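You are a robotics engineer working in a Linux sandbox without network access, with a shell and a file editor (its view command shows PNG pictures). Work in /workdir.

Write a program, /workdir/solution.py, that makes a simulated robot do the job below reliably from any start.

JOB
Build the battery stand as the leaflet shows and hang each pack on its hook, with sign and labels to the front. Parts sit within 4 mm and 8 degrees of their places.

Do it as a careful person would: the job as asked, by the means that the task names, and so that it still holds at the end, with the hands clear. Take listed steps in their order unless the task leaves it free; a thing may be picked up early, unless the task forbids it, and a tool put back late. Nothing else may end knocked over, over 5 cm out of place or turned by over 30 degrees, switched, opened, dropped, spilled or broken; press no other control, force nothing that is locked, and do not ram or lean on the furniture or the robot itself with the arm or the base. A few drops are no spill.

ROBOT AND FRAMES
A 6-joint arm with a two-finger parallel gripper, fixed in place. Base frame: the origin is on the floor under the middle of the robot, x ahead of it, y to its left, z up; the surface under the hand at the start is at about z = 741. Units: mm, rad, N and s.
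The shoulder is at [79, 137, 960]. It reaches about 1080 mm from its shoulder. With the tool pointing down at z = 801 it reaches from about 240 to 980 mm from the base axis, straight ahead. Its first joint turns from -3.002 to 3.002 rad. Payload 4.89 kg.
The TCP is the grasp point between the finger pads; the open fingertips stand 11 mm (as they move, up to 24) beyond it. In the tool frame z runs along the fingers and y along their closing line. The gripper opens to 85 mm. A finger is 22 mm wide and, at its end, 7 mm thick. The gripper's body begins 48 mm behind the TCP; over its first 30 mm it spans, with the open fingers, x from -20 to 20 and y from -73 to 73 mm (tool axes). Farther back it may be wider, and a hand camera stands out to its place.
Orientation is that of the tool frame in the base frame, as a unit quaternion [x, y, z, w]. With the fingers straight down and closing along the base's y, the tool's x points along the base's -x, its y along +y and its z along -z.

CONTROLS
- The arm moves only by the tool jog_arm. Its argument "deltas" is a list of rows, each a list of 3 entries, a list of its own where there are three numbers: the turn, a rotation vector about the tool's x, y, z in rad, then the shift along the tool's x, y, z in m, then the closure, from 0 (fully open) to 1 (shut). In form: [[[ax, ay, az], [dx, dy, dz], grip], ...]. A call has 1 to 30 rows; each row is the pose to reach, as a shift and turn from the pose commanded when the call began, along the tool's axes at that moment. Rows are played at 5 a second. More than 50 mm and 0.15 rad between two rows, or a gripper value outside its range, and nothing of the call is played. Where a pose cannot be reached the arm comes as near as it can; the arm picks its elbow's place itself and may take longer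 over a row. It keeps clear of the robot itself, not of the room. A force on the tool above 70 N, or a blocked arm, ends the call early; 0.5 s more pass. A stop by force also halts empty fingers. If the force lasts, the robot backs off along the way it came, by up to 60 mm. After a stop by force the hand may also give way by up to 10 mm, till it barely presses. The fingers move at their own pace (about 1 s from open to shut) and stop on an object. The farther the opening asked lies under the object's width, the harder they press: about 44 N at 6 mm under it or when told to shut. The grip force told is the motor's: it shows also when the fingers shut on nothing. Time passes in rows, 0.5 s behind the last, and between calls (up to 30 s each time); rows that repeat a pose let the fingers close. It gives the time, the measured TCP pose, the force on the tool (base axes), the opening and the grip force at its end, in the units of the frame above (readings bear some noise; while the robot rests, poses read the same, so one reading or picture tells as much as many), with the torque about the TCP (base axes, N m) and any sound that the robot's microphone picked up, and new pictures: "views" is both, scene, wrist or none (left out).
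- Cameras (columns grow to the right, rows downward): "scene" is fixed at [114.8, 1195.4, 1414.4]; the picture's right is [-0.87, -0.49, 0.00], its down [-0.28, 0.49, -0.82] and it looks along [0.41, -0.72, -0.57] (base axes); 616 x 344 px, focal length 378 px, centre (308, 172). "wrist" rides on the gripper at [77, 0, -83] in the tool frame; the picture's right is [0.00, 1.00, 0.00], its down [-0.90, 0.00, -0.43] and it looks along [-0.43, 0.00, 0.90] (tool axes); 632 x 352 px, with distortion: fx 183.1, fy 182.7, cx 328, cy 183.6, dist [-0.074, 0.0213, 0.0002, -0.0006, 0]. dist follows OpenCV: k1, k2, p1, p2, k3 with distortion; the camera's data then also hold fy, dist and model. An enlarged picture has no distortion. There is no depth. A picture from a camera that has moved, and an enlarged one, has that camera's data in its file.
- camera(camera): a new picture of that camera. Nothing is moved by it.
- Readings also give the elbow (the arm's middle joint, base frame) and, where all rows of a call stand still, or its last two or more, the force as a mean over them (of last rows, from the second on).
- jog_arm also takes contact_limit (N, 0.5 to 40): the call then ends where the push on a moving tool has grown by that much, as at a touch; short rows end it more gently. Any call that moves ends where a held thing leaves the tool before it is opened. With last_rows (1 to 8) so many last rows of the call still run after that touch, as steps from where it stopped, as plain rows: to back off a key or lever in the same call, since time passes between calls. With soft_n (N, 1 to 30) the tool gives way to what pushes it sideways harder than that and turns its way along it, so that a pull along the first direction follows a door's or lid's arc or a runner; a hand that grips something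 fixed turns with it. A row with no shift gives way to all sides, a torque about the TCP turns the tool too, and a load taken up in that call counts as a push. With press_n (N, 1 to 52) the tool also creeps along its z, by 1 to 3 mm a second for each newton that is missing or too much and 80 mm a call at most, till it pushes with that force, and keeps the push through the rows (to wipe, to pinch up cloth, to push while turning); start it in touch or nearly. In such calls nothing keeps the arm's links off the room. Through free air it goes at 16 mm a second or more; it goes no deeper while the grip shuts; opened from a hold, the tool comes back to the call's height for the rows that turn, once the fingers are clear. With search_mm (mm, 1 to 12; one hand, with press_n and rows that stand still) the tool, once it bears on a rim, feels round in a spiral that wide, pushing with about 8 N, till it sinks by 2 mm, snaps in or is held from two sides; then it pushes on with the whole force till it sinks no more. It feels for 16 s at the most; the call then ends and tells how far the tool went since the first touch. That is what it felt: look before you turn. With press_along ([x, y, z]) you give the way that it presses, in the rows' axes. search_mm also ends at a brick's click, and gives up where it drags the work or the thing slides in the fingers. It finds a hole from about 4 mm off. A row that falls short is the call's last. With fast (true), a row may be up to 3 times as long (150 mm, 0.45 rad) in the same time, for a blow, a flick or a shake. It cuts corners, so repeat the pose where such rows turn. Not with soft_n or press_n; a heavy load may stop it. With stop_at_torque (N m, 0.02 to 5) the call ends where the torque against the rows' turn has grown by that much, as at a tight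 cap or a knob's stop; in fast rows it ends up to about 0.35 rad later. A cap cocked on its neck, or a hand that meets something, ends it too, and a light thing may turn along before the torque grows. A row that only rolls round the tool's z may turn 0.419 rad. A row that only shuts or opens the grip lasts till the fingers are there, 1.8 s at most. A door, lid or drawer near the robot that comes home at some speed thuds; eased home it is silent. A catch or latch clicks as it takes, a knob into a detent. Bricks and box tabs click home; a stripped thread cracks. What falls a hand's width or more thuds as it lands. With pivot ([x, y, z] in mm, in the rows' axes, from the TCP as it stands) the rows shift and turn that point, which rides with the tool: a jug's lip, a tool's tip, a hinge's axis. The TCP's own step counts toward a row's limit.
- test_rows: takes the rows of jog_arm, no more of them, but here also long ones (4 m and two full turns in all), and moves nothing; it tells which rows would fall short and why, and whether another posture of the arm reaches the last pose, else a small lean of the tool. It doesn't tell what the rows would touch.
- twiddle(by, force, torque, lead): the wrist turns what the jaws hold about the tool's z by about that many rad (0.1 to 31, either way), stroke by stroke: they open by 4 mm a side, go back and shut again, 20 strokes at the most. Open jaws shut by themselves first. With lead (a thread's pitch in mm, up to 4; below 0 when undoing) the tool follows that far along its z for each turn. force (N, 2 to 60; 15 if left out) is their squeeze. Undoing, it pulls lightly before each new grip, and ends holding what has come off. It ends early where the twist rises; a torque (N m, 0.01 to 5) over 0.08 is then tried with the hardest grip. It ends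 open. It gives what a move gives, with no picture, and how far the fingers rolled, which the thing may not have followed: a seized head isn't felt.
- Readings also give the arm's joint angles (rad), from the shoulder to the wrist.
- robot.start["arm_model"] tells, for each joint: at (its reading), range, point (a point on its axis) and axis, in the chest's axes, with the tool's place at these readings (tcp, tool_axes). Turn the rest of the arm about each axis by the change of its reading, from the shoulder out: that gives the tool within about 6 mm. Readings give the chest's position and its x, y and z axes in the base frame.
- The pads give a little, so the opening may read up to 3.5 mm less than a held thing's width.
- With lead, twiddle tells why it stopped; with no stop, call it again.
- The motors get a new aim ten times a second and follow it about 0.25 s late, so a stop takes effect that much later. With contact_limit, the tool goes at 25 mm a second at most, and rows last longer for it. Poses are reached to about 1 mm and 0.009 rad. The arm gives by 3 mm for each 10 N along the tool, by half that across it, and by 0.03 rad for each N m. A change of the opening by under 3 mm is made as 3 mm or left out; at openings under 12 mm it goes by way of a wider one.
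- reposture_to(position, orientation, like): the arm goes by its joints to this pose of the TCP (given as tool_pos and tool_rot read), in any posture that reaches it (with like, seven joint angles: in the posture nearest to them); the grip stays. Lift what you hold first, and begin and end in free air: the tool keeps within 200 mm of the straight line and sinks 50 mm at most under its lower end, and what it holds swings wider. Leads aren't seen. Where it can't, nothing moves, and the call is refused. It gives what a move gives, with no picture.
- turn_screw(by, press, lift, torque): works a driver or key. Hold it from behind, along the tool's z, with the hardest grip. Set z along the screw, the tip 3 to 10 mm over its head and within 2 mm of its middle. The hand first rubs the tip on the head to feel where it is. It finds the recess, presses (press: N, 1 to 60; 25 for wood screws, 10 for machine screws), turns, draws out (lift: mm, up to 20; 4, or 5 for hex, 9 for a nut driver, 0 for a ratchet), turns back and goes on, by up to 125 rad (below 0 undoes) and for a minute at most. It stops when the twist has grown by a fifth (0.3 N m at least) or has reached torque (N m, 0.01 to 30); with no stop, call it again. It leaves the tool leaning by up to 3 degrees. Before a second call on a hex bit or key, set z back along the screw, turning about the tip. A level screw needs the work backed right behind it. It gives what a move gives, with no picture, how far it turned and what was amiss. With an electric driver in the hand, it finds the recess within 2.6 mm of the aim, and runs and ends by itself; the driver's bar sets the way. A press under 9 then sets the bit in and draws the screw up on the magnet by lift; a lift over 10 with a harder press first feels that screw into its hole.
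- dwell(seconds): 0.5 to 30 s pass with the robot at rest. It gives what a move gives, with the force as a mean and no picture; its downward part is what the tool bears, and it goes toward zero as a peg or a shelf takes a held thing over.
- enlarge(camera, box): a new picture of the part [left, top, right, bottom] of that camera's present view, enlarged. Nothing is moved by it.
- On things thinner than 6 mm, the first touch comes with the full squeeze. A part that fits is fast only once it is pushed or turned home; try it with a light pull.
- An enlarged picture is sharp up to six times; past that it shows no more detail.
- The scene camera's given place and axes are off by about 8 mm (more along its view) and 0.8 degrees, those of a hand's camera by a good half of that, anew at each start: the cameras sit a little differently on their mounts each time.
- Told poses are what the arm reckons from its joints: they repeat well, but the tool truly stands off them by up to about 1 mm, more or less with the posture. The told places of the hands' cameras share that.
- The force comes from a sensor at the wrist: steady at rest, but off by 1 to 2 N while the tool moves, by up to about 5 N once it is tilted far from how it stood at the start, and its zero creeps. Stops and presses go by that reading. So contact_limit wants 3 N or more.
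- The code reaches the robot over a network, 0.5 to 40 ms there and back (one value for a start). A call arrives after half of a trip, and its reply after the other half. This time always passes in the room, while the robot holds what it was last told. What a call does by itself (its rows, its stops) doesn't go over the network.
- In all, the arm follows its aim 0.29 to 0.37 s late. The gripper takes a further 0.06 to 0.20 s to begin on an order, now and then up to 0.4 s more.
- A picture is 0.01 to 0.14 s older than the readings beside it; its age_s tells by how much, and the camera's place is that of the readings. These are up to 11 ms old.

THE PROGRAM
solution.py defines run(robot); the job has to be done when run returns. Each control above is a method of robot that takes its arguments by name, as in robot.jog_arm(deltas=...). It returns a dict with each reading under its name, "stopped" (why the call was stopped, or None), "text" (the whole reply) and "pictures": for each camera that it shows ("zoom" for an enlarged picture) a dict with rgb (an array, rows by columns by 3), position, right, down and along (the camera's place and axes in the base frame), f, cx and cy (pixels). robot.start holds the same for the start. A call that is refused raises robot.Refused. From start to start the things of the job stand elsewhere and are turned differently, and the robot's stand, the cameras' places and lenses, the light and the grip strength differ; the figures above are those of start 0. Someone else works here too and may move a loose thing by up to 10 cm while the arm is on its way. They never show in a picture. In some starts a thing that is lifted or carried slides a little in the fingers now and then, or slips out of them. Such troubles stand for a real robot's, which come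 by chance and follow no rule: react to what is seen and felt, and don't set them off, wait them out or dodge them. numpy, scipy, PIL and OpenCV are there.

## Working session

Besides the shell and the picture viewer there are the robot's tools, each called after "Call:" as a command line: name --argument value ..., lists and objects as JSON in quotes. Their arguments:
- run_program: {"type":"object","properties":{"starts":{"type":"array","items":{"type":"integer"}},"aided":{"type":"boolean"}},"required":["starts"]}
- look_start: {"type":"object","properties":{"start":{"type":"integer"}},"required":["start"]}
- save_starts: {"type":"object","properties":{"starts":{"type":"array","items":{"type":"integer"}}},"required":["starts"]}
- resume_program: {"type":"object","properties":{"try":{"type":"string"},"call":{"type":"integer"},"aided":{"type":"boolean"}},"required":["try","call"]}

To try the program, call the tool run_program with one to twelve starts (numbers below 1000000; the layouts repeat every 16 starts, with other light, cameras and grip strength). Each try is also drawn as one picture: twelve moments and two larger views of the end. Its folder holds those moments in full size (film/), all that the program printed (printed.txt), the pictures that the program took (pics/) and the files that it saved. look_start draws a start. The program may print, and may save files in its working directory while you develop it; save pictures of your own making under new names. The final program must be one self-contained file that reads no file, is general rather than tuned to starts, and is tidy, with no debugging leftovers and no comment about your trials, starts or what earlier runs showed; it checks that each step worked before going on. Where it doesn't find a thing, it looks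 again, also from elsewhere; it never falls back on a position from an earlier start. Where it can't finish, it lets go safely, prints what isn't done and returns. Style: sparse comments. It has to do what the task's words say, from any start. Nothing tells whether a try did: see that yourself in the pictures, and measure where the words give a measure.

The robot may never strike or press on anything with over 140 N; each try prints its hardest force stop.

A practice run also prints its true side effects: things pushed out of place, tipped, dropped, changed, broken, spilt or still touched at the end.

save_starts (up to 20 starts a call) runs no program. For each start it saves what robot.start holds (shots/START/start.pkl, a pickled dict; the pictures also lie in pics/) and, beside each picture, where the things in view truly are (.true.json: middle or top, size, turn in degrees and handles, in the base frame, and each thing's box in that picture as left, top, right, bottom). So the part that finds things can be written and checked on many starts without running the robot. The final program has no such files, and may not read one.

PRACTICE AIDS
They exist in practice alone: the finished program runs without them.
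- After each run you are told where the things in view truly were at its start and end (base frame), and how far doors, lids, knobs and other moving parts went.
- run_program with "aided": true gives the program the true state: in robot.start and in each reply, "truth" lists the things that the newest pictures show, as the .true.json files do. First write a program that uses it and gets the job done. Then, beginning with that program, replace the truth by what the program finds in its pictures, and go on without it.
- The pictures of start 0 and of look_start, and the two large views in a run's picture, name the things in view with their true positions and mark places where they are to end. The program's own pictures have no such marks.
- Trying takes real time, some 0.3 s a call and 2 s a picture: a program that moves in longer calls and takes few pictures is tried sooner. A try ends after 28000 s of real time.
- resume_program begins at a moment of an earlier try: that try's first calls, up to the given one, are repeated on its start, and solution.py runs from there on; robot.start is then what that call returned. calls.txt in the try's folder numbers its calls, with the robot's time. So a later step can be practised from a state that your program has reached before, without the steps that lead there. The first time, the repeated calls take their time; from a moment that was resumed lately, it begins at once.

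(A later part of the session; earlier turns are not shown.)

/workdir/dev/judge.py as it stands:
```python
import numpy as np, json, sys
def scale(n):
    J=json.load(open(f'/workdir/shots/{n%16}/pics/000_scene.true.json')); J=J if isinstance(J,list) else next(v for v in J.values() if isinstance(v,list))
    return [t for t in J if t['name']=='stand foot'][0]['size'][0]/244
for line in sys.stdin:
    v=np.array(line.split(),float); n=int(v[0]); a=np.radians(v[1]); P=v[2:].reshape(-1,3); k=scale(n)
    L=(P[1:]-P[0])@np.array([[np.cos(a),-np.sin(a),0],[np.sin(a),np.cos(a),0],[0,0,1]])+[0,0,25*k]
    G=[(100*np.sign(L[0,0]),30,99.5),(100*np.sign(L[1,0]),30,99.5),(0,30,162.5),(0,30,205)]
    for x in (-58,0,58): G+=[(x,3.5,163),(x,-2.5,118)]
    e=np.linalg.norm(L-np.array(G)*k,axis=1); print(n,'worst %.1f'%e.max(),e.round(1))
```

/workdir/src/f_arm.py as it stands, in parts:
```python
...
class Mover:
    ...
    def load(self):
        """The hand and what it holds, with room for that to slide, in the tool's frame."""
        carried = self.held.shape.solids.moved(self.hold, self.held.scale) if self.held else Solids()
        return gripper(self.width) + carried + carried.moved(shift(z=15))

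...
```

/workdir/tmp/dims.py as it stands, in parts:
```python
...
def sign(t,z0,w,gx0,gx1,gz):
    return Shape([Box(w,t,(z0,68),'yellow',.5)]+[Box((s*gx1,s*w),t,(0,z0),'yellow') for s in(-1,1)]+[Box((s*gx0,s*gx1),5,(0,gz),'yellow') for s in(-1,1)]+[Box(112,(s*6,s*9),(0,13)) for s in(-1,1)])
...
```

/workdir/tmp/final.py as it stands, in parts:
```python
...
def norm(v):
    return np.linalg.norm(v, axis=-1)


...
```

```bash
cd /workdir && cat > tmp/r1012.txt <<'E'
1012 -58 412 454 766 490 385 840 383 554 840 436 469 903 434 468 945 383 503 903 379 501 859 413 454 903 410 452 859 444 406 903 441 403 859
1013 80 528 340 756 486 252 827 517 438 827 502 345 886 504 345 926 518 287 886 522 286 844 527 341 886 531 340 844 536 395 886 541 394 844
1014 23 663 211 766 563 199 839 742 274 839 653 236 900 652 234 941 611 190 900 612 187 857 664 212 900 665 209 857 715 234 900 717 230 857
1015 20 603 443 754 506 437 823 681 499 823 593 467 881 595 466 921 551 425 882 552 422 840 602 444 882 603 440 840 652 462 882 653 459 840
E
python dev/judge.py < tmp/r1012.txt; ls runs | tail -5; ls runs/032* runs/033* | head -40; cat src/h_handler.py
```

```text
1012 worst 3.8 [0.4 1.6 1.6 3.8 2.3 0.8 2.7 0.8 1.8 0.9]
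1013 worst 3.9 [2.4 0.9 1.9 3.9 2.8 1.2 2.3 0.9 1.9 1.4]
1014 worst 3.8 [1.3 2.1 2.3 3.8 2.4 0.7 3.2 1.3 2.6 1.6]
1015 worst 3.5 [0.6 1.8 2.2 3.5 2.7 1.4 2.1 1.2 2.5 1.3]
032_start1011
033_start1012
033_start1013
033_start1014
033_start1015
runs/032_start1000:
calls.txt
film
film.png
pics
printed.txt
solution.py

runs/032_start1001:
calls.txt
film
film.png
pics
printed.txt
solution.py

runs/032_start1002:
calls.txt
film
film.png
pics
printed.txt
solution.py

runs/032_start1003:
calls.txt
film
film.png
pics
printed.txt
solution.py

runs/032_start1004:
calls.txt
film
film.png
pics
printed.txt
solution.py



# ---------------------------------------------------------------- handling

# The part's pose (for a twin, maybe turned round), the tool's pose in it, and the opening to come with.
Grip = collections.namedtuple("Grip", "T tool opening")


def pinch_poses(part, pinches, degrees):
    """Rows of rank, width, spot and the tool's pose in the part, in steps all round each pinch."""
    angles = np.arange(0, 360, degrees) * DEG
    for (rank, (axis, width, spot)), angle, side in itertools.product(enumerate(pinches), angles, SIDES):
        y, spot = side * np.eye(3)[axis], np.array(spot) * part.scale
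        z = turn(y * angle)[:3, (axis + 1) % 3]
        yield rank, width * part.scale, spot, pose(spot, np.c_[np.cross(y, z), y, z]) @ shift(z=-fingertip(width))


def skews(part):
    """Pairs of the degrees by which the closing fingers may tip the part and twist it."""
    twists = (-36, -18, 18, 36) if part.shape is HOOK else ()
    return [(0, 0)] if part.base else [(0, 0), (-13, 0), (13, 0)] + [(0, twist) for twist in twists]


def squared(T, spot, G, skew):
    """The pose that the fingers press a part into if they come askew."""
    return T @ pose(spot) @ turn((G[:3, 0] * skew[0] + T[2, :3] * skew[1]) * DEG) @ pose(-spot)


def slenderness(part, T):
    """The part's height at pose T, over the width that it stands on."""
    corners = part.shape.solids.corners()
    heights = corners @ T[2, :3]
    sole = np.ptp(corners[heights < heights.min() + 0.5], axis=0)
    return np.ptp(heights) / max(np.median(sole), 0.1)


class Handler(Surveyor):
    """Grips parts, carries them and puts them down."""
    PAD = np.array(list(itertools.product(range(-10, 11, 4), SIDES, (-2, -3.5, -5, -7, -9, -12, -16, -20))))

    def __init__(self, robot):
        super().__init__(robot)
        self.failed_grips = []

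    def grips(self, part, origin, goal, pinches):
        """Rows of cost, the part's poses before and after the fingers close, the tool's pose in it, and width."""
        starts = [origin, origin @ FLIP] if part.shape.twin else [origin]
        for rank, width, spot, G in pinch_poses(part, pinches, 7.5):
            for T, skew in itertools.product(starts, skews(part)):
                start = squared(T, spot, G, skew)
                a, b = lean(start @ G), lean(goal @ G)
                if a < (95 if width < 8 else 65) * DEG and b < 65 * DEG:
                    blind = max(0, spot[0] * G[0, 0])
                    failures = self.failures_near(start @ G) + self.failures_near(goal @ G)
                    cost = a * a + b * b + 0.05 * rank + 0.016 * blind + 0.03 * norm(skew) + 0.7 * failures
                    yield cost, T, start, G, width

    def plan(self, part, origin, goal, pinches):
        """The best grip for taking the part from one pose to another, or None."""
        things, best, chosen = self.things(part), np.inf, None
        for cost, T, start, G, width in sorted(self.grips(part, origin, goal, pinches), key=lambda row: row[0]):
            if cost >= best:
                break
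            G, touch = self.deepest(part, G, width, (start, goal), things)
            if touch and gripper(width + 14).moved(start @ G).gap(part.placed(T).solids) > 0.5:
                a, b = (self.chain.joints(U @ G)[5] for U in (start, goal))
                cost += 0.02 * (abs(a) + abs(b) + abs(a - b)) + max(abs(a), abs(b), 2.7) - 2.7 + 8 / touch
                cost += self.chain.joints(shift(z=70) @ goal @ shift(y=-55) @ G) is None
                if cost < best:
                    best, chosen = cost, Grip(T, inv(T) @ start @ G, width + 14)
        return chosen

    def failures_near(self, T):
        return sum(norm((T - F)[:3, 3]) < 30 and norm(turn_of(inv(F) @ T)) < 20 * DEG for F in self.failed_grips)

    def deepest(self, part, G, width, places, things):
        """The grip, pushed on as far as there is room at all places, and how much of a pad then touches."""
        if any(gripper(width + 14).moved(T @ G @ shift(z=-11)).gap(things, 2) < 1 for T in places):
            return G, 0
        body = part.shape.solids.moved(np.eye(4), part.scale)
        bulk = gripper(width) + sum((gripper(width + 14).moved(shift(z=-z)) for z in (0, 25, 50, 70)), Solids())
        for depth in np.arange(10, -12, -1.5):
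            H = G @ shift(z=depth)
            if (gripper(width + 2).moved(H).gap(body, 2) > 0.5
                    and all(bulk.moved(T @ H).gap(things, 2) > 1 for T in places)):
                pads = self.PAD * (1, width / 2 - 0.3, 1) + Z * fingertip(width)
                touch = body.contain(apply(H, pads)).sum() / 2
                stops = (U for T in places for U in (T @ H, T @ H @ shift(z=-70), shift(z=70) @ T @ H))
                return H, touch * (touch >= 4 and all(self.clearance(U, things, Solids()) > 8 for U in stops))
        return G, 0

    def take(self, part, grip):
        """Closes the fingers on the part."""
        part.T, G = grip.T, grip.tool
        self.grip(grip.opening)
        self.go(part.T @ G @ shift(z=-70))
        if not self.confirm(part):
            self.relocate(part)
            if norm(part.corners - part.placed(grip.T).corners).max() > 5:
                raise Trouble(f"the {part.name} has moved")
            self.grip(grip.opening)
            self.go(part.T @ G @ shift(z=-70))
        T = part.T @ G
        self.failed_grips.append(T)
        self.move(T @ shift(z=-55))
        if not self.move(T @ shift(z=-2), 5, contact_limit=8):
            self.settle(T, 15 * Z)
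        elif norm((T - self.tool)[:3, 3]) > 5:
            raise Trouble(f"something is in the way of the {part.name}")
        self.grip(0)
        self.play([self.aim] * 2)
        self.hold = self.seat(part)
        self.held, part.base, part.source = part, None, part.T
        self.failed_grips.pop()

    def seat(self, part):
        """The part's pose in the closed fingers, by the pinch that the opening tells of."""
        hold, pads = inv(self.tool) @ part.T, shift(z=fingertip(self.width) - 8)
        options = [(abs(hold[1, axis]), hold[:3, axis] * np.sign(hold[1, axis]), spot)
                   for axis, width, spot in part.shape.pinches
                   if -3.5 < self.width - width * part.scale < 2.5 and abs(hold[1, axis]) > 0.15]
        if self.width < 1 or not options:
            part.lost = True
            raise Trouble(f"the fingers missed the {part.name}")
        _, axis, spot = best_of(options)
        hold = pads @ turn(swing(axis, Y)) @ inv(pads) @ hold
        return shift(y=-apply(hold, np.array(spot) * part.scale)[1]) @ hold

    def lift(self):
        """Raises the held part: straight up, or at a slant if something stands over it or the hand."""
        part, start, things = self.held, self.aim, self.things(self.table)
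        bulk = gripper(self.width).moved(start)

        def room(way):
            steps = [pose(far * way) for far in range(10, 51, 10)]
            return min(min(bulk.moved(D).gap(things), part.solids.moved(D).gap(things) + 6, 3) for D in steps)

        ways = [Z] if part.base else [Z, -start[:3, 2], *unit(ring(2 * Z, 1)), *unit(ring(Z, 2))]
        if self.move(pose(50 * max(ways, key=room)) @ start, 5, contact_limit=15):
            self.failed_grips.append(start)
            self.move(start, 3, contact_limit=8)
            self.release()
            raise Trouble(f"the {part.name} is caught")

    def regauge(self):
        """Sees how the held part sits in the fingers now: as before, slid down, or turned between them."""
        part, scene, closing = self.held, self.mounts["scene"], self.tool[:3, 1]
        shots = [self.look(part.corners, camera, 20) for camera in self.mounts]
        for shot in shots:
            shot.cover = self.bulk()
        across = unit(np.cross(Z, closing))
        down = np.cross(across, closing)
        pads = inv(part.T) @ pose(apply(self.tool, Z * (fingertip(self.width) - 10)), np.c_[across, closing, down])
        straight = leeway(0.3, 0.4, 0.7, 0.2, 0.25, 0.2, frame=pads)
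        turned = leeway(1, 0.4, 2, 0.2, 5, 0.2, frame=pads)
        cases = ([(slide, straight, 0.02 * (slide != 0)) for slide in range(-6, 31, 2)]
                 + [(slide, turned, 0.045) for slide in (0, 6, 14, 22)] + [(0, 0.4 * turned, 0.02)])
        fits, others, calibrated = [], self.screens(part), scene.T
        for slide, room, handicap in cases:
            guess = part.placed(pose(slide * down) @ part.T)
            score = fit([(guess, shot) for shot in shots], {guess: room, scene: leeway(1, 1)}, others, trust=0.2)
            fits.append((score - handicap, guess.T))
            scene.T = calibrated
        part.T = best_of(fits)[1]
        self.hold = inv(self.tool) @ part.T

    def lower(self, height, beyond=7):
        """Lowers the held part until it bears on something; returns how far above the height that is."""
        for limit in (5, 9):
            way = max(self.held.T[2, 3] - height, 0)
            steps = np.r_[np.arange(1.5, min(way, 8), 1.5), np.arange(9, way - 1, 3), way + np.arange(beyond)]
            stopped = self.play([shift(z=-z) @ self.aim for z in steps], contact_limit=limit)
            left = self.held.T[2, 3] - height
            if not stopped or left < 2.5 or way - left < 9:
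                break
        return left

    def release(self):
        """Lets go, backs off and opens the hand."""
        self.held = None
        if self.closure == 1 and self.width > 1:
            self.grip(self.width + 12)
        way_back = (self.aim @ shift(z=-z) for z in (5, 15, 30, 50, 70, 70))
        self.play([self.aim] + [T for T in way_back if self.headroom(T, 0) > 5])
        self.spread()

    def spread(self):
        """Opens the empty hand as far as there is room."""
        things = self.things()
        self.grip(next((w for w in range(85, int(self.width), -10) if gripper(w).moved(self.tool).gap(things) > 3),
                       self.width))


class Rescuer(Handler):
    """Gets a part that lies badly into a pose from which it can be fitted."""
    # An upturned plate that is left leaning like this lies down flat.
    LEANING = [turn(X * angle * DEG) for angle in (-130, 130, -148, 148)]

    def free_spots(self, part):
        """Spots on the table with room around them, at a handy distance from the arm."""
        x, y = np.array([600, 350]) - 90 - 0.4 * part.shape.size.max()
        grid = self.wall.world(list(itertools.product(np.linspace(-x, x, 41), np.linspace(-y, y - 50, 21), [0])))
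        grid[:, 2] = self.table.T[2, 3]
        things = self.things(part, self.table)
        low, high = (things.distances(grid + z * Z).min(axis=0) for z in (0, 150))
        merit = np.minimum(low, 130) + 0.2 * high - 0.2 * np.abs(norm((grid - self.chain.points[0])[:, :2]) - 560)
        spots = []
        for spot in grid[np.argsort(-merit)]:
            if len(spots) < 3 and all(norm(spot - other) > 180 for other in spots):
                spots.append(spot)
        return spots

    def rests(self, part, turns=None):
        """Poses in which the part can be left on the table: turned as given, else on any side that it stays on."""
        things = self.things(part, self.table)
        turns = turns or [Q for Q in QUARTER_TURNS if slenderness(part, Q) < 12]
        for Q, yaw, spot in itertools.product(turns, (0, 45 * DEG), self.free_spots(part)):
            low = part.placed(Q).solids.corners()[:, 2].min()
            rest = upright(spot, heading(self.wall.T[:3, 0]) + yaw) @ shift(*-part.placed(Q).centre[:2], -low) @ Q
            if part.placed(rest).solids.gap(things) > 15:
                yield rest

    def workable(self, part, T, askew=False):
        """For each grip of a fixed list, whether the arm can use it on the part at pose T."""
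        things, ways = self.things(part), skews(part) if askew else [(0, 0)]
        return np.array([any(lean(U @ G) < 65 * DEG and self.failures_near(U @ G) < 2
                             and self.deepest(part, G, width, [U], things)[1]
                             for U in (squared(T, spot, G, skew) for skew in ways))
                         for _, width, spot, G in pinch_poses(part, part.shape.pinches, 15)])

    def bridges(self, step):
        """Poses in which the part lies flat across its two posts, so that it can be taken by its faces."""
        part, solids = step.part, step.part.shape.solids
        balance = np.average(solids.centres, axis=0, weights=solids.halves.prod(axis=1)) * part.scale
        a, b = (post.world((0, 0, POST.size[2] + 3)) for post in step.supports)
        rests = [upright((a + b) / 2, heading(way * (b - a))) @ turn(X * face * np.pi / 2) @ pose(-balance)
                 for way, face in itertools.product(SIDES, SIDES)]
        grips = [(rest, self.plan(part, rest, step.place(), step.pinches)) for rest in rests]
        return [rest for rest, _ in sorted((row for row in grips if row[1]), key=lambda row: lean(row[1].tool))]

    def stages(self, step):
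        """The rests that the part can be taken to, those with the easiest way on to its goal first."""
        part, goal = step.part, step.place()
        first = self.workable(part, part.T, askew=True)
        if not (self.held or first.any()):
            return []
        last = sum(self.workable(part, T) for T in ([goal, goal @ FLIP] if part.shape.twin else [goal]))
        last[len(last) * len(step.pinches) // len(part.shape.pinches):] = 0
        rests = list(self.rests(part))
        able = np.array([last] + [self.workable(part, rest) for rest in rests], float)
        risks = np.array([0] + [slenderness(part, rest) / 8 for rest in rests])
        costs = dijkstra(1 + 2 / (able @ able.T + 0.01) + risks, indices=0)[1:]
        shared = able[1:] @ (first | bool(self.held))
        flat = self.bridges(step) + list(self.rests(part, self.LEANING)) if len(step.supports) == 2 else []
        return flat + [rests[k] for k in np.argsort(costs + 1 / (shared + 0.01)) if shared[k]]

    def put_down(self, rests):
        """Leaves the held part in the first of these poses that the grip allows."""
        things = self.things()
        for rest in rests:
            T = rest @ inv(self.hold)
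            room = self.clearance(T, things, gripper(self.width) + gripper(self.width + 12), 0.15)
            route = room > -2 and self.route(shift(z=35) @ T)
            if route:
                self.go(shift(z=35) @ T, route)
                self.regauge()
                T = shift(z=12) @ rest @ inv(self.hold)
                if not self.move(T, 5, contact_limit=5):
                    self.settle(T, self.hold[:3, 3])
                self.lower(rest[2, 3], 25)
                return self.release()
        raise Trouble(f"there is nowhere to put the {self.held.name}")

    def restage(self, step):
        """Takes the part one stage nearer to a pose from which it can go to its goal."""
        part, stages = step.part, self.stages(step)
        for rest in stages:
            grip = self.plan(part, part.T, rest, part.shape.pinches)
            if grip:
                self.take(part, grip)
                self.lift()
                self.regauge()
                return self.put_down([rest] + stages)
        self.shove(part)

    def shoves(self, part):
        """Rows of cost and the tool's poses before and after a push that may make the part easier to grip."""
        things, overhead = self.things(part), Solids.of([Box(60, 60, (40, 300))])
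        length = np.eye(3)[part.shape.size.argmax()] * part.shape.size
        for azimuth, far in itertools.product(np.arange(0, 360, 30) * DEG, (25, 50, 80)):
            way = direction(azimuth, 90 * DEG)
            end = part.placed(pose(far * way) @ part.T)
            blocked = sum(part.solids.moved(pose(s * way + 4 * Z)).gap(things) < 0 for s in range(5, far + 1, 5))
            room = overhead.moved(pose(end.centre)).gap(things)
            cost = blocked - np.log(1 + self.workable(part, end.T).sum()) - room / 40
            for share in (0, -0.3, 0.3):
                tip = part.world(part.shape.centre + share * length)
                while part.solids.distances(tip + np.outer(range(0, 60, 10), Z)).min() < 18:
                    tip = tip - 2 * way
                for yaw, tilt, roll in itertools.product(range(0, 360, 45), (10, 30, 45, 58), (0, 180)):
                    A = hand(tip, azimuth + yaw * DEG, tilt * DEG) @ turn(Z * roll * DEG) @ shift(z=-fingertip(0))
                    A = shift(z=part.solids.corners()[:, 2].min() + 2 - gripper(0).moved(A).corners()[:, 2].min()) @ A
                    yield cost + abs(share) + tilt / 150 + self.failures_near(A), A, pose((far + 10) * way) @ A

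    def shove(self, part):
        """Pushes a part that can't be gripped aside with the closed fingers."""
        before, after, back = self.things(), self.things(part), shift(z=-70)
        self.grip(0)
        for _, A, B in sorted(self.shoves(part), key=lambda row: row[0]):
            if all(gripper(0).moved(T).gap(things, 2) > 1 and self.clearance(T, things, Solids()) > 8
                   for a, b, things in ((A, B, after), (A @ back, A, before), (B, B @ back, after))
                   for T in np.linspace(a, b, 6)):
                self.failed_grips.append(A)
                self.go(A @ back)
                part.lost = True
                if not self.move(A, 5, contact_limit=5):
                    self.move(B, 5, contact_limit=5)
                    part.T = pose(0.7 * (self.tool - A)[:3, 3]) @ part.T
                self.release()
                return self.track(min(self.carriers(), key=lambda carrier: norm(carrier.centre - part.centre)))
        raise Trouble(f"the fingers can't get at the {part.name}")
```

```bash
cd /workdir && cat src/f_arm.py; cat dev/log.py; python -c "
import json
J=json.load(open('shots/0/pics/000_scene.true.json'))
print(json.dumps(J)[:6000])"
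```

```text
# ---------------------------------------------------------------- moving

class Chain:
    """The arm's kinematics, for choosing poses that it can reach."""
    # How far the upper arm may lean back without meeting the robot's mast, by the first joint's angle.
    MAST = (-1.6, -1.2, 0.35, 0.6, 0.8, 1.5), (-0.15, -0.55, -0.55, -0.32, -0.24, -0.19)

    def __init__(self, start):
        model = start["arm_model"]
        chest = pose(start["chest position"], np.array(start["chest axes"]).T)
        used = [i for i, axis in enumerate(model["axis"]) if any(axis)]
        self.home = np.array(model["at"])[used]
        self.range = np.array(model["range"])[used]
        self.points = apply(chest, np.array(model["point"])[used])
        self.axes = unit(np.array(model["axis"])[used] @ chest[:3, :3].T)
        self.tool = tool_pose(start)

    def forward(self, q):
        """The tool's pose, and each joint's axis and a point on it."""
        R, t = np.eye(3), np.zeros(3)
        axes, points = [], []
        for axis, point, angle in zip(self.axes, self.points, q - self.home):
            axes.append(R @ axis)
            points.append(R @ point + t)
            R = R @ cv2.Rodrigues(axis * angle)[0]
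            t = points[-1] - R @ point
        return pose(t, R) @ self.tool, np.array(axes), np.array(points)

    def links(self, q):
        """The bulk of the forearm and the wrist."""
        _, axes, points = self.forward(q)
        ends = [*points[2:5], points[5] - 100 * axes[5]]
        boxes = []
        for a, b, before, beyond in zip(ends, ends[1:], (50, 45, 40), (35, 55, 55)):
            along = unit(b - a)
            frame = upright(a, heading(along)) @ turn(-Y * np.arcsin(along[2]))
            boxes.append(Box((-before, norm(b - a) + beyond), 42, 42, frame=frame))
        return Solids.of(boxes)

    def bearing(self, point):
        return heading(point - self.points[0])

    def joints(self, T, margin=0.25):
        """Joint angles for a tool pose in the starting posture, or None."""
        q = self.home.copy()
        q[0] += wrap(self.bearing(apply(T, -300 * Z)) - self.bearing(self.tool[:3, 3]))
        plumb = turn(swing(T[:3, 2], -Z)) @ T
        q[5] += heading(self.forward(q)[0][:3, :3].T @ plumb[:3, 0])
        for _ in range(25):
            now, axes, points = self.forward(q)
            error = np.r_[(T - now)[:3, 3] / 300, turn_of(T @ inv(now))]
            if norm(error) < 2e-3:
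                q[5] = wrap(q[5])
                room = np.minimum(q - self.range[:, 0], self.range[:, 1] - q) * (1, 1, 1, 3, 1, 3)
                good = room.min() > margin and abs(np.sin(q[4])) > 0.15 + margin
                return q if good and q[1] > np.interp(q[0], *self.MAST) + (margin - 0.2) / 3 else None
            jacobian = np.hstack([np.cross(axes, now[:3, 3] - points) / 300, axes]).T
            step = np.linalg.solve(jacobian.T @ jacobian + 1e-3 * np.eye(6), jacobian.T @ error)
            q += step / max(1, norm(step) / 0.6)
        return None

    def arc(self, A, B, step=40.0, angle=0.13):
        """Poses on the way from A to B that swings round the first joint."""
        sweep = self.bearing(B[:3, 3]) - self.bearing(A[:3, 3])
        base = pose(self.points[0])
        length = abs(sweep) * max(norm((T - base)[:2, 3]) for T in (A, B))
        poses = self.line(A, base @ turn(-Z * sweep) @ inv(base) @ B, step, angle, length / step)
        return [base @ turn(Z * sweep * (k + 1) / len(poses)) @ inv(base) @ T for k, T in enumerate(poses)]

    def line(self, A, B, step=40.0, angle=0.13, extra=0):
        """Poses on the straight way from A to B, rolling the way that the wrist allows."""
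        leans = [swing(-Z, T[:3, 2]) for T in (A, B)]
        yaws = [heading(-(turn(-v) @ T)[:3, 0]) for v, T in zip(leans, (A, B))]
        roll = wrap(yaws[1] - yaws[0])
        if abs(roll) > 0.15 or norm((B - A)[:3, 3]) > 60:
            qa, qb = self.joints(A, -0.1), self.joints(B, -0.1)
            if qa is not None and qb is not None:
                allowed = (qb[0] - qa[0]) - (qb[5] - qa[5])
                roll = allowed + wrap(roll - allowed)
        sweep = abs(roll) + norm(leans[1] - leans[0])
        count = int(np.ceil(max(np.hypot(norm((B - A)[:3, 3]) / step, extra), sweep / angle + extra, 1)))
        return [pose(A[:3, 3] + k * (B - A)[:3, 3]) @ turn(leans[0] + k * (leans[1] - leans[0]))
                @ hand((0, 0, 0), yaws[0] + k * roll) for k in np.arange(1, count + 1) / count]


def tool_pose(reply):
    return pose(reply["tool_pos"], Rotation.from_quat(reply["tool_rot"]).as_matrix())


class Mover:
    """Moves the tool, and what it holds, clear of the things that it knows."""

    def __init__(self, robot):
        self.robot = robot
        self.chain = Chain(robot.start)
        self.table, self.wall = Part("table", TABLE, shift(z=TABLE_HEIGHT)), Part("wall", WALL)
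        self.wall.lost = True
        self.parts = [self.table, self.wall, Part("pedestal", PEDESTAL)]
        self.held = self.hold = None
        self.closure = 0.0
        self.read(robot.start)
        self.aim = self.tool.copy()

    def read(self, reply):
        self.tool = tool_pose(reply)
        self.angles = np.delete(reply["joint angles"], 2)
        self.width = reply["grip_width"]
        self.force = np.array(reply.get("mean force", reply["contact_force"]))
        if self.held:
            self.held.T = self.tool @ self.hold

    def anchor(self, T):
        """Takes T for the commanded pose, as far as the readings bear that out."""
        self.aim = T.copy()
        if norm((T - self.tool)[:3, 3]) > 1.2:
            self.aim[:3, 3] = self.tool[:3, 3]
        if norm(turn_of(T @ inv(self.tool))) > 0.014:
            self.aim[:3, :3] = self.tool[:3, :3]

    def rows(self, poses):
        steps = [inv(self.aim) @ T for T in poses]
        return [[turn_of(D).tolist(), (D[:3, 3] / 1000).tolist(), self.closure] for D in steps]

    def play(self, poses, **options):
        """Runs through the poses; returns why it was stopped, or None."""
        for first in range(0, len(poses), 30):
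            chunk, before = poses[first:first + 30], self.width
            reply = self.robot.jog_arm(deltas=self.rows(chunk), **options)
            self.read(reply)
            stopped = reply["stopped"]
            if not stopped and norm((chunk[-1] - self.tool)[:3, 3]) > 12:
                stopped = "the arm fell short"
            self.anchor(chunk[-1])
            if self.held and (self.width < 0.4 * before or "left the tool" in (stopped or "")):
                part, self.held = self.held, None
                part.lost = True
                raise Trouble(f"the {part.name} slipped out of the fingers")
            if stopped:
                return stopped
        return None

    def move(self, T, step=40.0, **options):
        return self.play(self.chain.line(self.aim, T, step) + [T], **options)

    def grip(self, width):
        self.closure = float(np.clip(1 - width / 85, 0, 1))
        self.play([self.aim])

    def weigh(self):
        self.play([self.aim] * 7)
        return self.force

    def settle(self, T, point):
        """Corrects the aim until this point of the tool's frame reads as it should at pose T."""
        for _ in range(4):
            error, twist = apply(T, point) - apply(self.tool, point), turn_of(T @ inv(self.tool))
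            aim = self.aim.copy()
            if np.abs(twist).max() > 0.007:
                aim[:3, :3] = turn(0.7 * twist)[:3, :3] @ aim[:3, :3]
                error = (T - self.tool)[:3, 3]
            elif np.abs(error).max() < 0.55:
                break
            self.play([pose(np.clip(0.9 * error, -2, 2) * (np.abs(error) > 0.45)) @ aim] * 2)
        self.anchor(T)

    def things(self, *skip):
        return sum((p.solids for p in self.parts if not (p.lost or p is self.held or p in skip)), Solids())

    @contextlib.contextmanager
    def avoiding(self, part):
        self.parts.append(part)
        try:
            yield
        finally:
            self.parts.remove(part)

    def load(self):
        """The hand and what it holds, with room for that to slide, in the tool's frame."""
        carried = self.held.shape.solids.moved(self.hold, self.held.scale) if self.held else Solids()
        return gripper(self.width) + carried + carried.moved(shift(z=15))

    def clearance(self, T, things, load, margin=0.25):
        """The room around the arm and its load at a tool pose; far below zero if out of reach."""
        q = self.chain.joints(T, margin)
        if q is None:
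            return -np.inf
        links = self.chain.links(q)
        forearm = Solids(links.frames[0], links.halves[0])
        return min((load.moved(T) + links).gap(things), OPEN_HAND.moved(T).gap(forearm))

    def headroom(self, T, margin):
        return self.clearance(T, Solids() if self.wall.lost else self.wall.solids, gripper(self.width), margin)

    def raised(self, T, z):
        """The pose at height z, drawn in until it is within reach and clear of the shelf."""
        T = shift(z=z - T[2, 3]) @ T
        for _ in range(12):
            if self.headroom(T, 0.2) > 20:
                break
            T = pose(-20 * direction(self.chain.bearing(T[:3, 3]), np.pi / 2)) @ T
        return T

    def detours(self, A, B):
        """Rows of the room wanted and the stops on a way: straight, over the top, or beginning and ending aside."""
        for wanted, aside in [(18, 0 * Z), (5, 0 * Z)] + [(5, aside) for aside in ring(10 * Z, 45)[::2]]:
            a, b = (pose(aside) @ T for T in (A, B))
            yield wanted, [A, a, b, B]
            for rise in (0, 30, 60, 100, 140, 190, 240, 300):
                z = max(a[2, 3], b[2, 3]) + rise
                yield wanted, [A, a, self.raised(a, z), self.raised(b, z), b, B]

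    def route(self, B):
        """The poses of a free way to B, or None."""
        A, things, load = self.aim, self.things(), self.load()
        ends = [(T[:3, 3], max(self.clearance(T, things, load, -0.1), least)) for T, least in ((A, -20), (B, 0))]

        def free(T, wanted):
            need = min(wanted, *(room - 1.5 + 0.3 * max(0, norm(T[:3, 3] - at) - 45) for at, room in ends))
            return self.clearance(T, things, load, 0.1) > need

        for wanted, stops in self.detours(A, B):
            legs = [(a, b) for a, b in zip(stops, stops[1:]) if not np.allclose(a, b)]
            if all(free(T, wanted) for a, b in legs for T in self.chain.arc(a, b, 20, 0.2)):
                route = [T for a, b in legs for T in self.chain.arc(a, b) + [b]] + [B]
                verdict = self.robot.test_rows(deltas=self.rows(route[::1 + len(route) // 30]))
                if "robot's body" not in verdict["text"]:
                    return route
        return None

    def go(self, B, route=None):
        route = route or self.route(B)
        stopped = self.play(route) if route else "there is no free way for the arm"
        if stopped:
            raise Trouble(stopped)


import pickle, time, traceback
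np.set_printoptions(precision=1,suppress=True,linewidth=200)
NAMES={'post':'forked post','cross bar':'cross bar','sign':'header sign','hook':'display hook','foot':'stand foot',**{c+' pack':'battery pack' for c in PACKS}}
def show(T): return f'{T[:3,3]}{turn_of(T)/DEG}'
def snap(p):
    n=p.name if p.name!='board' else ('fb' if p.shape.size[0]>260 else 'hb')
    return (n,p.T.copy(),p.scale,p.lost)
Plain=Builder
class Builder(Plain):
    def __init__(s,robot):
        super().__init__(robot); s.log=[]; s.events=[]; s.truth=robot.start.get('truth',[]); s.calls=0; s.last={}
        global ME; ME=s
        class Proxy:
            def __getattr__(_,k): return getattr(robot,k)
            def test_rows(_,**k):
                r=robot.test_rows(**k); s.calls+=1
                s.verdict=r['text']
                if 'body' in r['text']: s.say('BARRED',r['text'][-150:])
                elif 'short' in r['text'] and 'joint 6' not in r['text']: s.say('VERDICT',r['text'][:400])
                return r
        s.robot=Proxy()
    def say(s,*a): print(f'[{s.calls}]',*a)
    def read(s,reply):
        super().read(reply); s.calls=getattr(s,'calls',0)+1; s.last=reply
        if reply['stopped'] and 'as much as was asked' not in reply['stopped']: s.say('STOPPED',reply['stopped'],s.force)
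        for k in reply:
            if 'sound' in k or 'heard' in k: s.say('SOUND',k,reply[k])
    def play(s,poses,**k):
        r=super().play(poses,**k)
        if r=='the arm fell short': s.say('SHORT',s.verdict[:500],'|',s.last['text'][:900].replace('\n',' '))
        if not r and poses and norm(turn_of(inv(poses[-1])@s.tool))>.06: s.say('SHORT turn',norm(turn_of(inv(poses[-1])@s.tool)),s.verdict[:300])
        return r
    def zoom(s,camera,box,most=np.inf):
        o=s.robot.enlarge(camera=camera,box=[float(v) for v in box]); pic=o['pictures']['zoom']; s.calls+=1
        cover=s.bulk()+(s.held.solids if s.held else Solids())
        x=Shot(pic,s.mounts[camera],cover,most); x.n=len(s.log); x.truth=s.truth=o.get('truth',[])
        s.log.append(dict(camera=camera,pic={k:v for k,v in pic.items() if k!='rgb'},most=most,cover=(cover.frames,cover.halves),truth=s.truth,tool=s.tool.copy(),width=s.width,angles=s.angles,call=s.calls))
        return x
    def err(s,p,shots=None):
        truth=[t for r in s.log[-(shots or 2):] for t in r['truth']]
        ts=[t for t in truth if t['name']==NAMES.get(p.name) or p.name=='board' and 'board' in t['name']]
        if not ts: return ''
        t=min(ts,key=lambda t:norm(p.centre-t['centre'])); e=(p.centre-t['centre'])@p.T[:3,:3]
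        return f'ERR {e} yaw {wrap(2*(heading(p.T[:3,0])-t["yaw"]*DEG))/DEG/2:.1f} tilt {np.arccos(min(1,p.T[2,2]))/DEG:.1f}/{t["tilt"]}'+(' BIG' if norm(e)>2.5 else '')
    def event(s,kind,**kw):
        e=dict(kind=kind,first=len(s.log),parts=[snap(p) for p in s.parts],bases=[s.parts.index(p.base) if p.base else None for p in s.parts],mounts={k:m.T.copy() for k,m in s.mounts.items()},held=s.parts.index(s.held) if s.held else None,call=s.calls,tool=s.tool.copy(),width=s.width,**kw)
        s.events.append(e); s.scores=[]; return e
    def match(s,part,T,shots,room,search=True,**kw):
        r=super().match(part,T,shots,room,search,**kw); getattr(s,'scores',[]).append((part,r[0])); return r
    def measure(s,*parts):
        e=s.event('measure',index=[s.parts.index(p) for p in parts]); T0=[p.T for p in parts]
        r=super().measure(*parts); e['shots']=[[x.n for x in p.shots] for p in parts]; e['after']=[p.T for p in parts]
        for p,T in zip(parts,T0):
            s.say('measure',p.name,'%.2f'%max(v for q,v in s.scores if q is p),'MISSING' if p in r else show(inv(T)@p.T),s.err(p,2*len(parts)),'mark %.2f'%markings(p,p.shots,s.screens(p)) if p.shape.marks else '')
        return r
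    def confirm(s,p):
        e=s.event('confirm',index=s.parts.index(p),shots=[x.n for x in p.shots]); T=p.T; r=super().confirm(p); e['after']=p.T
        s.say('confirm',p.name,'%.2f'%s.scores[0][1],show(inv(T)@p.T) if r else 'FAILED',s.err(p)); return r
    def regauge(s):
        p=s.held; e=s.event('regauge',index=s.parts.index(p)); T=p.T; t=time.process_time(); super().regauge(); e['after']=p.T
        s.say('regauge',p.name,show(inv(T)@p.T),s.err(p),'w',s.width,s.last['gripper_force'],'%.1fs'%(time.process_time()-t))
    def find(s,p):
        s.event('find',index=s.parts.index(p)); s.say('FIND',p.name,p.centre); super().find(p)
    def examine(s,p,lead):
        s.event('examine',index=s.parts.index(p),lead=lead.T); r=super().examine(p,lead)
        s.say('EXAMINE',p.name,lead.centre,'%.2f'%r[0],show(r[1]),s.err(p.placed(r[1]),3)); return r
    def spot(s,part,*a):
        s.event('spot'); r=super().spot(part,*a); s.say('spot',part.name,r and (r.centre,round(r.scale,3),s.err(r,9),'%.2f'%s.match(r,r.T,a[1],slack(r.shape),False)[0])); return r
    def sight_fingers(s):
        s.event('fingers'); r=super().sight_fingers(); m=s.mounts['wrist']; s.say('fingers',show(m.T),'%.2f'%fit(r,{m:leeway(.01)},search=False)); return r
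    def calibrate(s,foot,fingers,shots):
        s.event('calibrate',shots=[x.n for x in shots])
        try: super().calibrate(foot,fingers,shots)
        finally: s.say('calibrate',show(s.mounts['wrist'].T),'%.4f'%foot.scale,[t['size'][0]/244 for t in s.truth if t['name']=='stand foot'][:1],s.err(foot),[round(float(v),2) for _,v in s.scores])
    def sight_scene(s,parts):
        s.event('scene'); super().sight_scene(parts); s.say('scene',show(s.mounts['scene'].T))
    def track(s,p):
        s.event('track',index=s.parts.index(p)); T=p.T; super().track(p); s.say('TRACK',p.name,show(inv(T)@p.T),s.err(p,3))
    def take(s,part,g):
        s.say('take',part.name,show(g.tool),'lean %.0f'%(lean(g.T@g.tool)/DEG),'open %.0f'%g.opening); super().take(part,g); s.say('  took',s.width,s.last['gripper_force'],s.force)
    def lower(s,*h):
        r=super().lower(*h); s.say('  lower left %.1f'%r,s.force,s.last['moment'],'JAM' if r>3 else ''); return r
    def weigh(s):
        r=super().weigh(); s.weighs.append(r); return r
    weighs=[]
    def hang(s,step,x,z):
        s.weighs=[]; r=super().hang(step,x,z); s.say('  hang',x,z,r or 'MISSED',*[(w-s.weighs[0])@step.place()[:3,:3] for w in s.weighs[1:]]); return r
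    def restage(s,st): p=st.part; s.event('restage',index=s.parts.index(p)); s.say('RESTAGE',p.name,p.T[2,:3],apply(inv(s.wall.T),p.centre)); super().restage(st); s.say('  LEFT',p.T[2,:3],apply(inv(s.wall.T),p.centre))
    def shove(s,p): s.say('SHOVE',p.name); super().shove(p)
    def seat(s,p): s.say('  closed',s.width); return super().seat(p)
    def put_aside(s): s.say('ASIDE'); super().put_aside()
    def check(s,step):
        super().check(step); s.say('check',step.part.name,step.checked or 'OFF',(step.part.centre-step.part.placed(step.place()).centre)@s.foot.T[:3,:3])
    def perform(s,step):
        s.say('=====',step.part.name,step.tries,'t',s.last['clock']); super().perform(step)
    def inspect(s):
        s.say('===== inspect'); super().inspect()
plain_run=run
def run(robot):
    try: plain_run(robot)
    except Exception: print('CRASH',traceback.format_exc())
    pickle.dump((ME.log,ME.events),open('data.pkl','wb'))
    print('\n'*3000)
{"time_s": 0.0, "things": [{"name": "stand foot", "centre": [438.0, 508.0, 764.0], "size": [230.0, 109.0, 47.0], "yaw": 0.0, "tilt": 0, "foot_top_z": [741.0, 788.0], "box": [283, 194, 378, 249]}, {"name": "forked post", "centre": [547.0, 773.0, 831.0], "size": [15.0, 15.0, 165.0], "yaw": -91.0, "tilt": 0, "foot_top_z": [748.0, 913.0], "box": [221, 211, 238, 266]}, {"name": "forked post", "centre": [545.0, 679.0, 831.0], "size": [15.0, 15.0, 165.0], "yaw": -91.0, "tilt": 0, "foot_top_z": [748.0, 913.0], "box": [250, 188, 263, 240]}, {"name": "cross bar", "centre": [431.0, 728.0, 761.0], "size": [228.0, 11.0, 25.0], "yaw": -91.0, "tilt": 0, "foot_top_z": [748.0, 774.0], "box": [255, 239, 316, 315]}, {"name": "header sign", "centre": [489.0, 727.0, 780.0], "size": [204.0, 9.0, 64.0], "yaw": -91.0, "tilt": 0, "foot_top_z": [748.0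, 812.0], "box": [235, 220, 292, 295]}, {"name": "display hook", "centre": [485.0, 250.0, 774.0], "size": [15.0, 63.0, 26.0], "yaw": -86.0, "tilt": 1, "foot_top_z": [761.0, 788.0], "box": [344, 154, 363, 165]}, {"name": "battery pack", "centre": [581.0, 183.0, 792.0], "size": [45.0, 15.0, 87.0], "yaw": -86.0, "tilt": 0, "foot_top_z": [748.0, 835.0], "box": [332, 126, 341, 150]}, {"name": "display hook", "centre": [491.0, 177.0, 774.0], "size": [15.0, 63.0, 26.0], "yaw": -86.0, "tilt": 1, "foot_top_z": [761.0, 788.0], "box": [352, 144, 370, 154]}, {"name": "battery pack", "centre": [587.0, 110.0, 792.0], "size": [45.0, 15.0, 87.0], "yaw": -86.0, "tilt": 0, "foot_top_z": [748.0, 835.0], "box": [340, 117, 348, 141]}, {"name": "display hook", "centre": [496.0, 103.0, 774.0], "size": [15.0, 63.0, 26.0], "yaw": -86.0, "tilt": 1, "foot_top_z": [761.0, 788.0], "box": [359, 134, 377, 144]}, {"name": "battery pack", "centre": [576.0, 257.0, 792.0], "size": [45.0, 15.0, 87.0], "yaw": -86.0, "tilt": 0, "foot_top_z": [748.0, 835.0], "box": [323, 135, 333, 161]}, {"name": "hook and battery board", "centre": [529.0, 180.0, 760.0], "size": [226.0, 170.0, 40.0], "yaw": -86.0, "tilt": 0, "foot_top_z": [741.0, 780.0], "box": [313, 134, 384, 180]}]}
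```

```bash
cd /workdir && ls start0 start0/pics runs/033_start1012/film pics | head -60; python -c "
from PIL import Image
im=Image.open('start0/pics/000_scene.png'); print(im.size); im.resize((im.width*3,im.height*3),Image.LANCZOS).save('tmp/s0big.png')"
```

```text
pics:

runs/033_start1012/film:
00_0s.png
01_40s.png
02_83s.png
03_113s.png
04_141s.png
05_203s.png
06_256s.png
07_360s.png
08_454s.png
09_569s.png
10_784s.png
11_857s.png

start0:
pics

start0/pics:
000_scene.json
000_scene.png
000_wrist.json
000_wrist.png
(616, 344)
```

View /workdir/tmp/s0big.png

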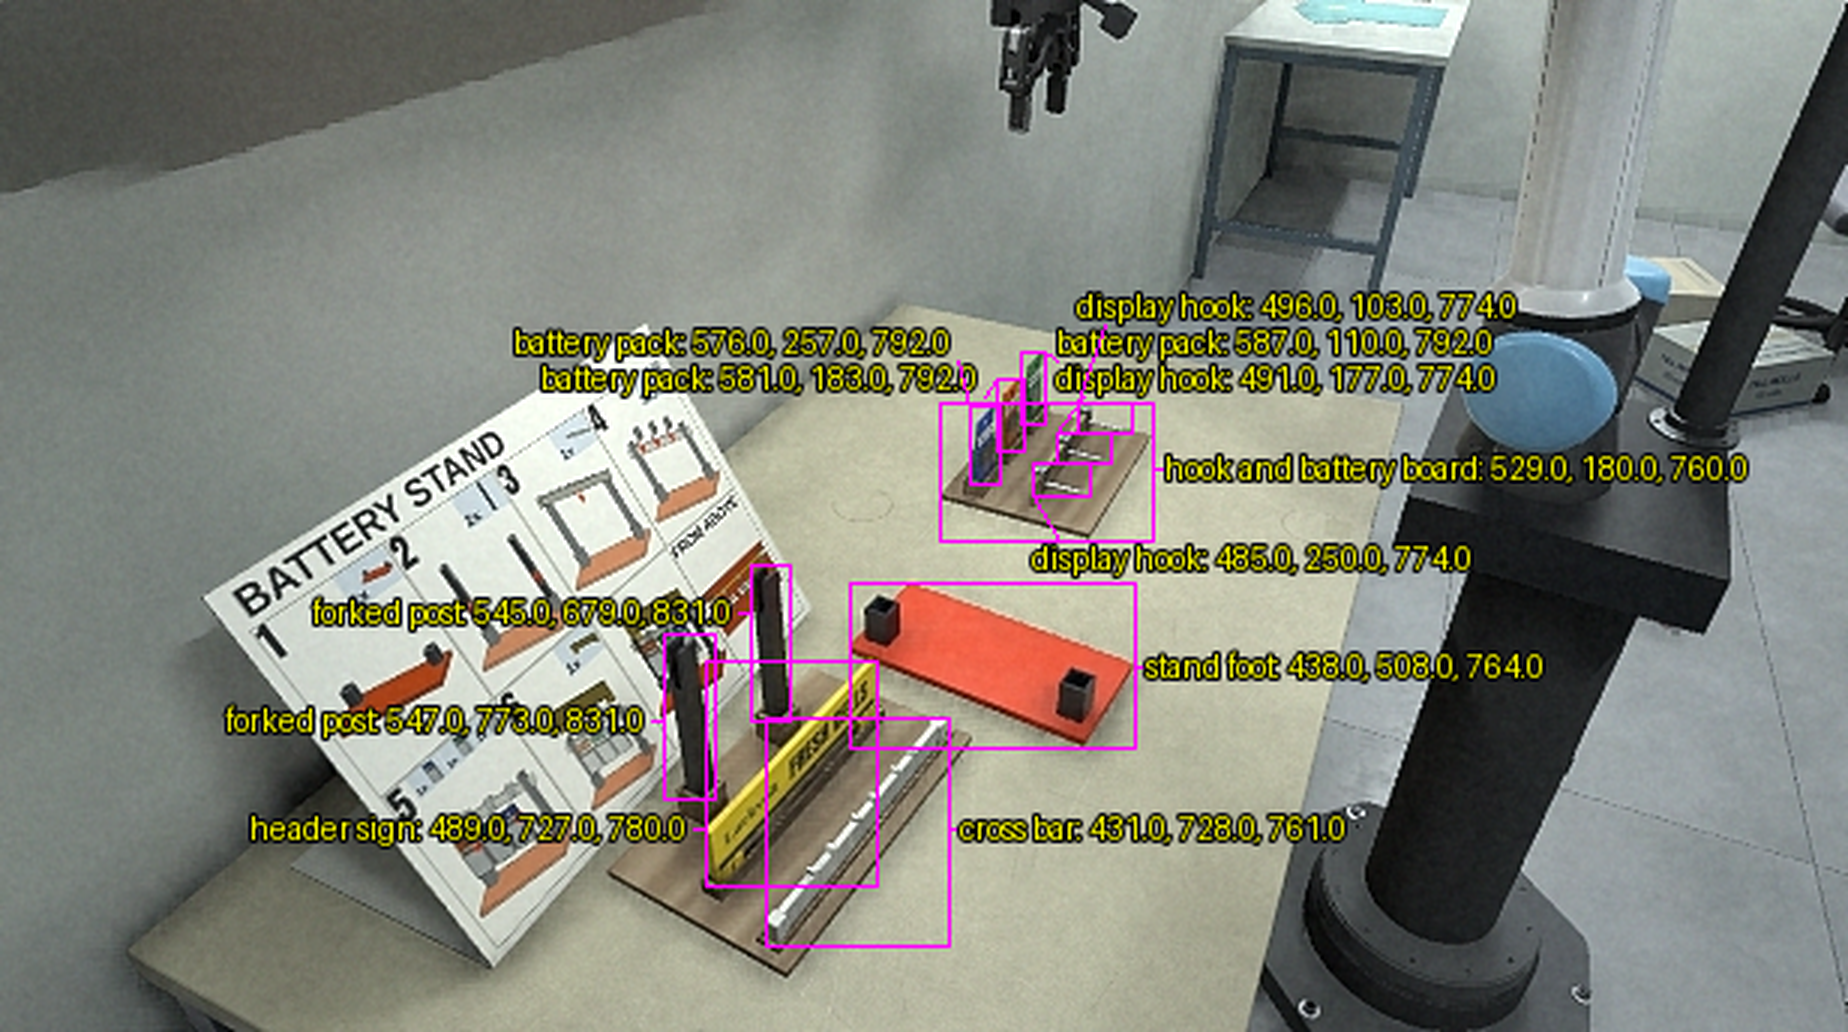

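```bash
cd /workdir && cat > dev/judge2.py <<'E'
import numpy as np, json, sys
np.set_printoptions(precision=1,suppress=True,linewidth=220)
def scale(n):
    J=json.load(open(f'/workdir/shots/{n%16}/pics/000_scene.true.json')); J=J if isinstance(J,list) else next(v for v in J.values() if isinstance(v,list))
    return [t for t in J if t['name']=='stand foot'][0]['size'][0]/244
A=[]
for line in sys.stdin:
    v=np.array(line.split(),float); n=int(v[0]); a=np.radians(v[1]); P=v[2:].reshape(-1,3); k=scale(n)
    L=(P[1:]-P[0])@np.array([[np.cos(a),-np.sin(a),0],[np.sin(a),np.cos(a),0],[0,0,1]])+[0,0,25*k]
    G=[(100*np.sign(L[0,0]),30,99.5),(100*np.sign(L[1,0]),30,99.5),(0,30,162.5),(0,30,205)]
    for x in (-58,0,58): G+=[(x,3.5,163),(x,-2.5,118)]
    E=L-np.array(G)[:len(L)]*k; A.append(E)
    print(n,'%.3f'%k,'posts',E[0],E[1],'bar',E[2],'sign',E[3],'%.1f'%np.linalg.norm(E[3]),*(['hooks',E[4::2].mean(0),'packs',E[5::2].mean(0)] if len(E)>4 else []))
print(np.mean(A,0))
E
python dev/judge2.py < tmp/r1012.txt; ls runs/032_start1005; cat runs/032_start1005/printed.txt; tail -25 runs/033_start1012/calls.txt | cut -c1-200
```

```text
1012 0.996 posts [ 0.3 -0.3 -0.2] [-0.6 -1.5 -0.2] bar [-0.  -1.6  0.1] sign [-0.2 -3.8 -0.3] 3.8 hooks [ 0.4 -2.2 -0.4] packs [ 0.6 -0.3  0.4]
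1013 0.943 posts [ 0.3 -2.2  0.8] [ 0.3 -0.4  0.8] bar [ 0.4 -1.8  0.4] sign [ 0.8 -3.8  0.3] 3.9 hooks [ 0.8 -2.1 -0.1] packs [ 0.6 -0.9  0.3]
1014 0.971 posts [ 0.4 -1.1  0.6] [ 0.2 -2.   0.6] bar [ 0.6 -2.2  0.4] sign [-1.1 -3.7  0.2] 3.8 hooks [ 0.7 -2.6 -0. ] packs [ 0.6 -0.4  0.7]
1015 0.926 posts [-0.6 -0.2 -0. ] [-0.2 -1.8 -0. ] bar [-1.2 -1.8 -0.4] sign [ 0.3 -3.4  0.3] 3.5 hooks [-1.  -2.2  0.2] packs [-1.2 -0.1 -0.1]
[[ 0.1 -1.   0.3]
 [-0.1 -1.4  0.3]
 [-0.1 -1.9  0.1]
 [-0.1 -3.7  0.1]
 [ 0.1 -2.4 -0.1]
 [-0.1 -0.4  0.3]
 [ 0.5 -2.4 -0.1]
 [ 0.3 -0.4  0.3]
 [ 0.  -2.  -0.1]
 [ 0.3 -0.5  0.3]]
calls.txt
film
film.png
pics
printed.txt
solution.py
Trying again: the hook slipped out of the fingers.
Trying again: the orange pack slipped out of the fingers.
Trying again: the orange pack slipped out of the fingers.
Trying again: the sign slipped out of the fingers.
The stand is built and the packs hang on their hooks.
561 847.3 s enlarge
562 847.4 s enlarge
563 847.4 s enlarge
564 847.4 s enlarge
565 847.5 s enlarge
566 847.5 s enlarge
567 847.5 s enlarge
568 847.6 s enlarge
569 847.6 s enlarge
570 847.7 s enlarge
571 848.1 s test_rows
572 853.0 s jog_arm
573 853.0 s enlarge
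574 853.1 s enlarge
575 853.1 s enlarge
576 853.1 s enlarge
577 853.2 s enlarge
578 853.2 s enlarge
579 853.2 s enlarge
580 853.3 s enlarge
581 853.3 s enlarge
582 853.4 s enlarge
583 853.4 s enlarge
584 854.1 s test_rows
585 857.2 s jog_arm
```

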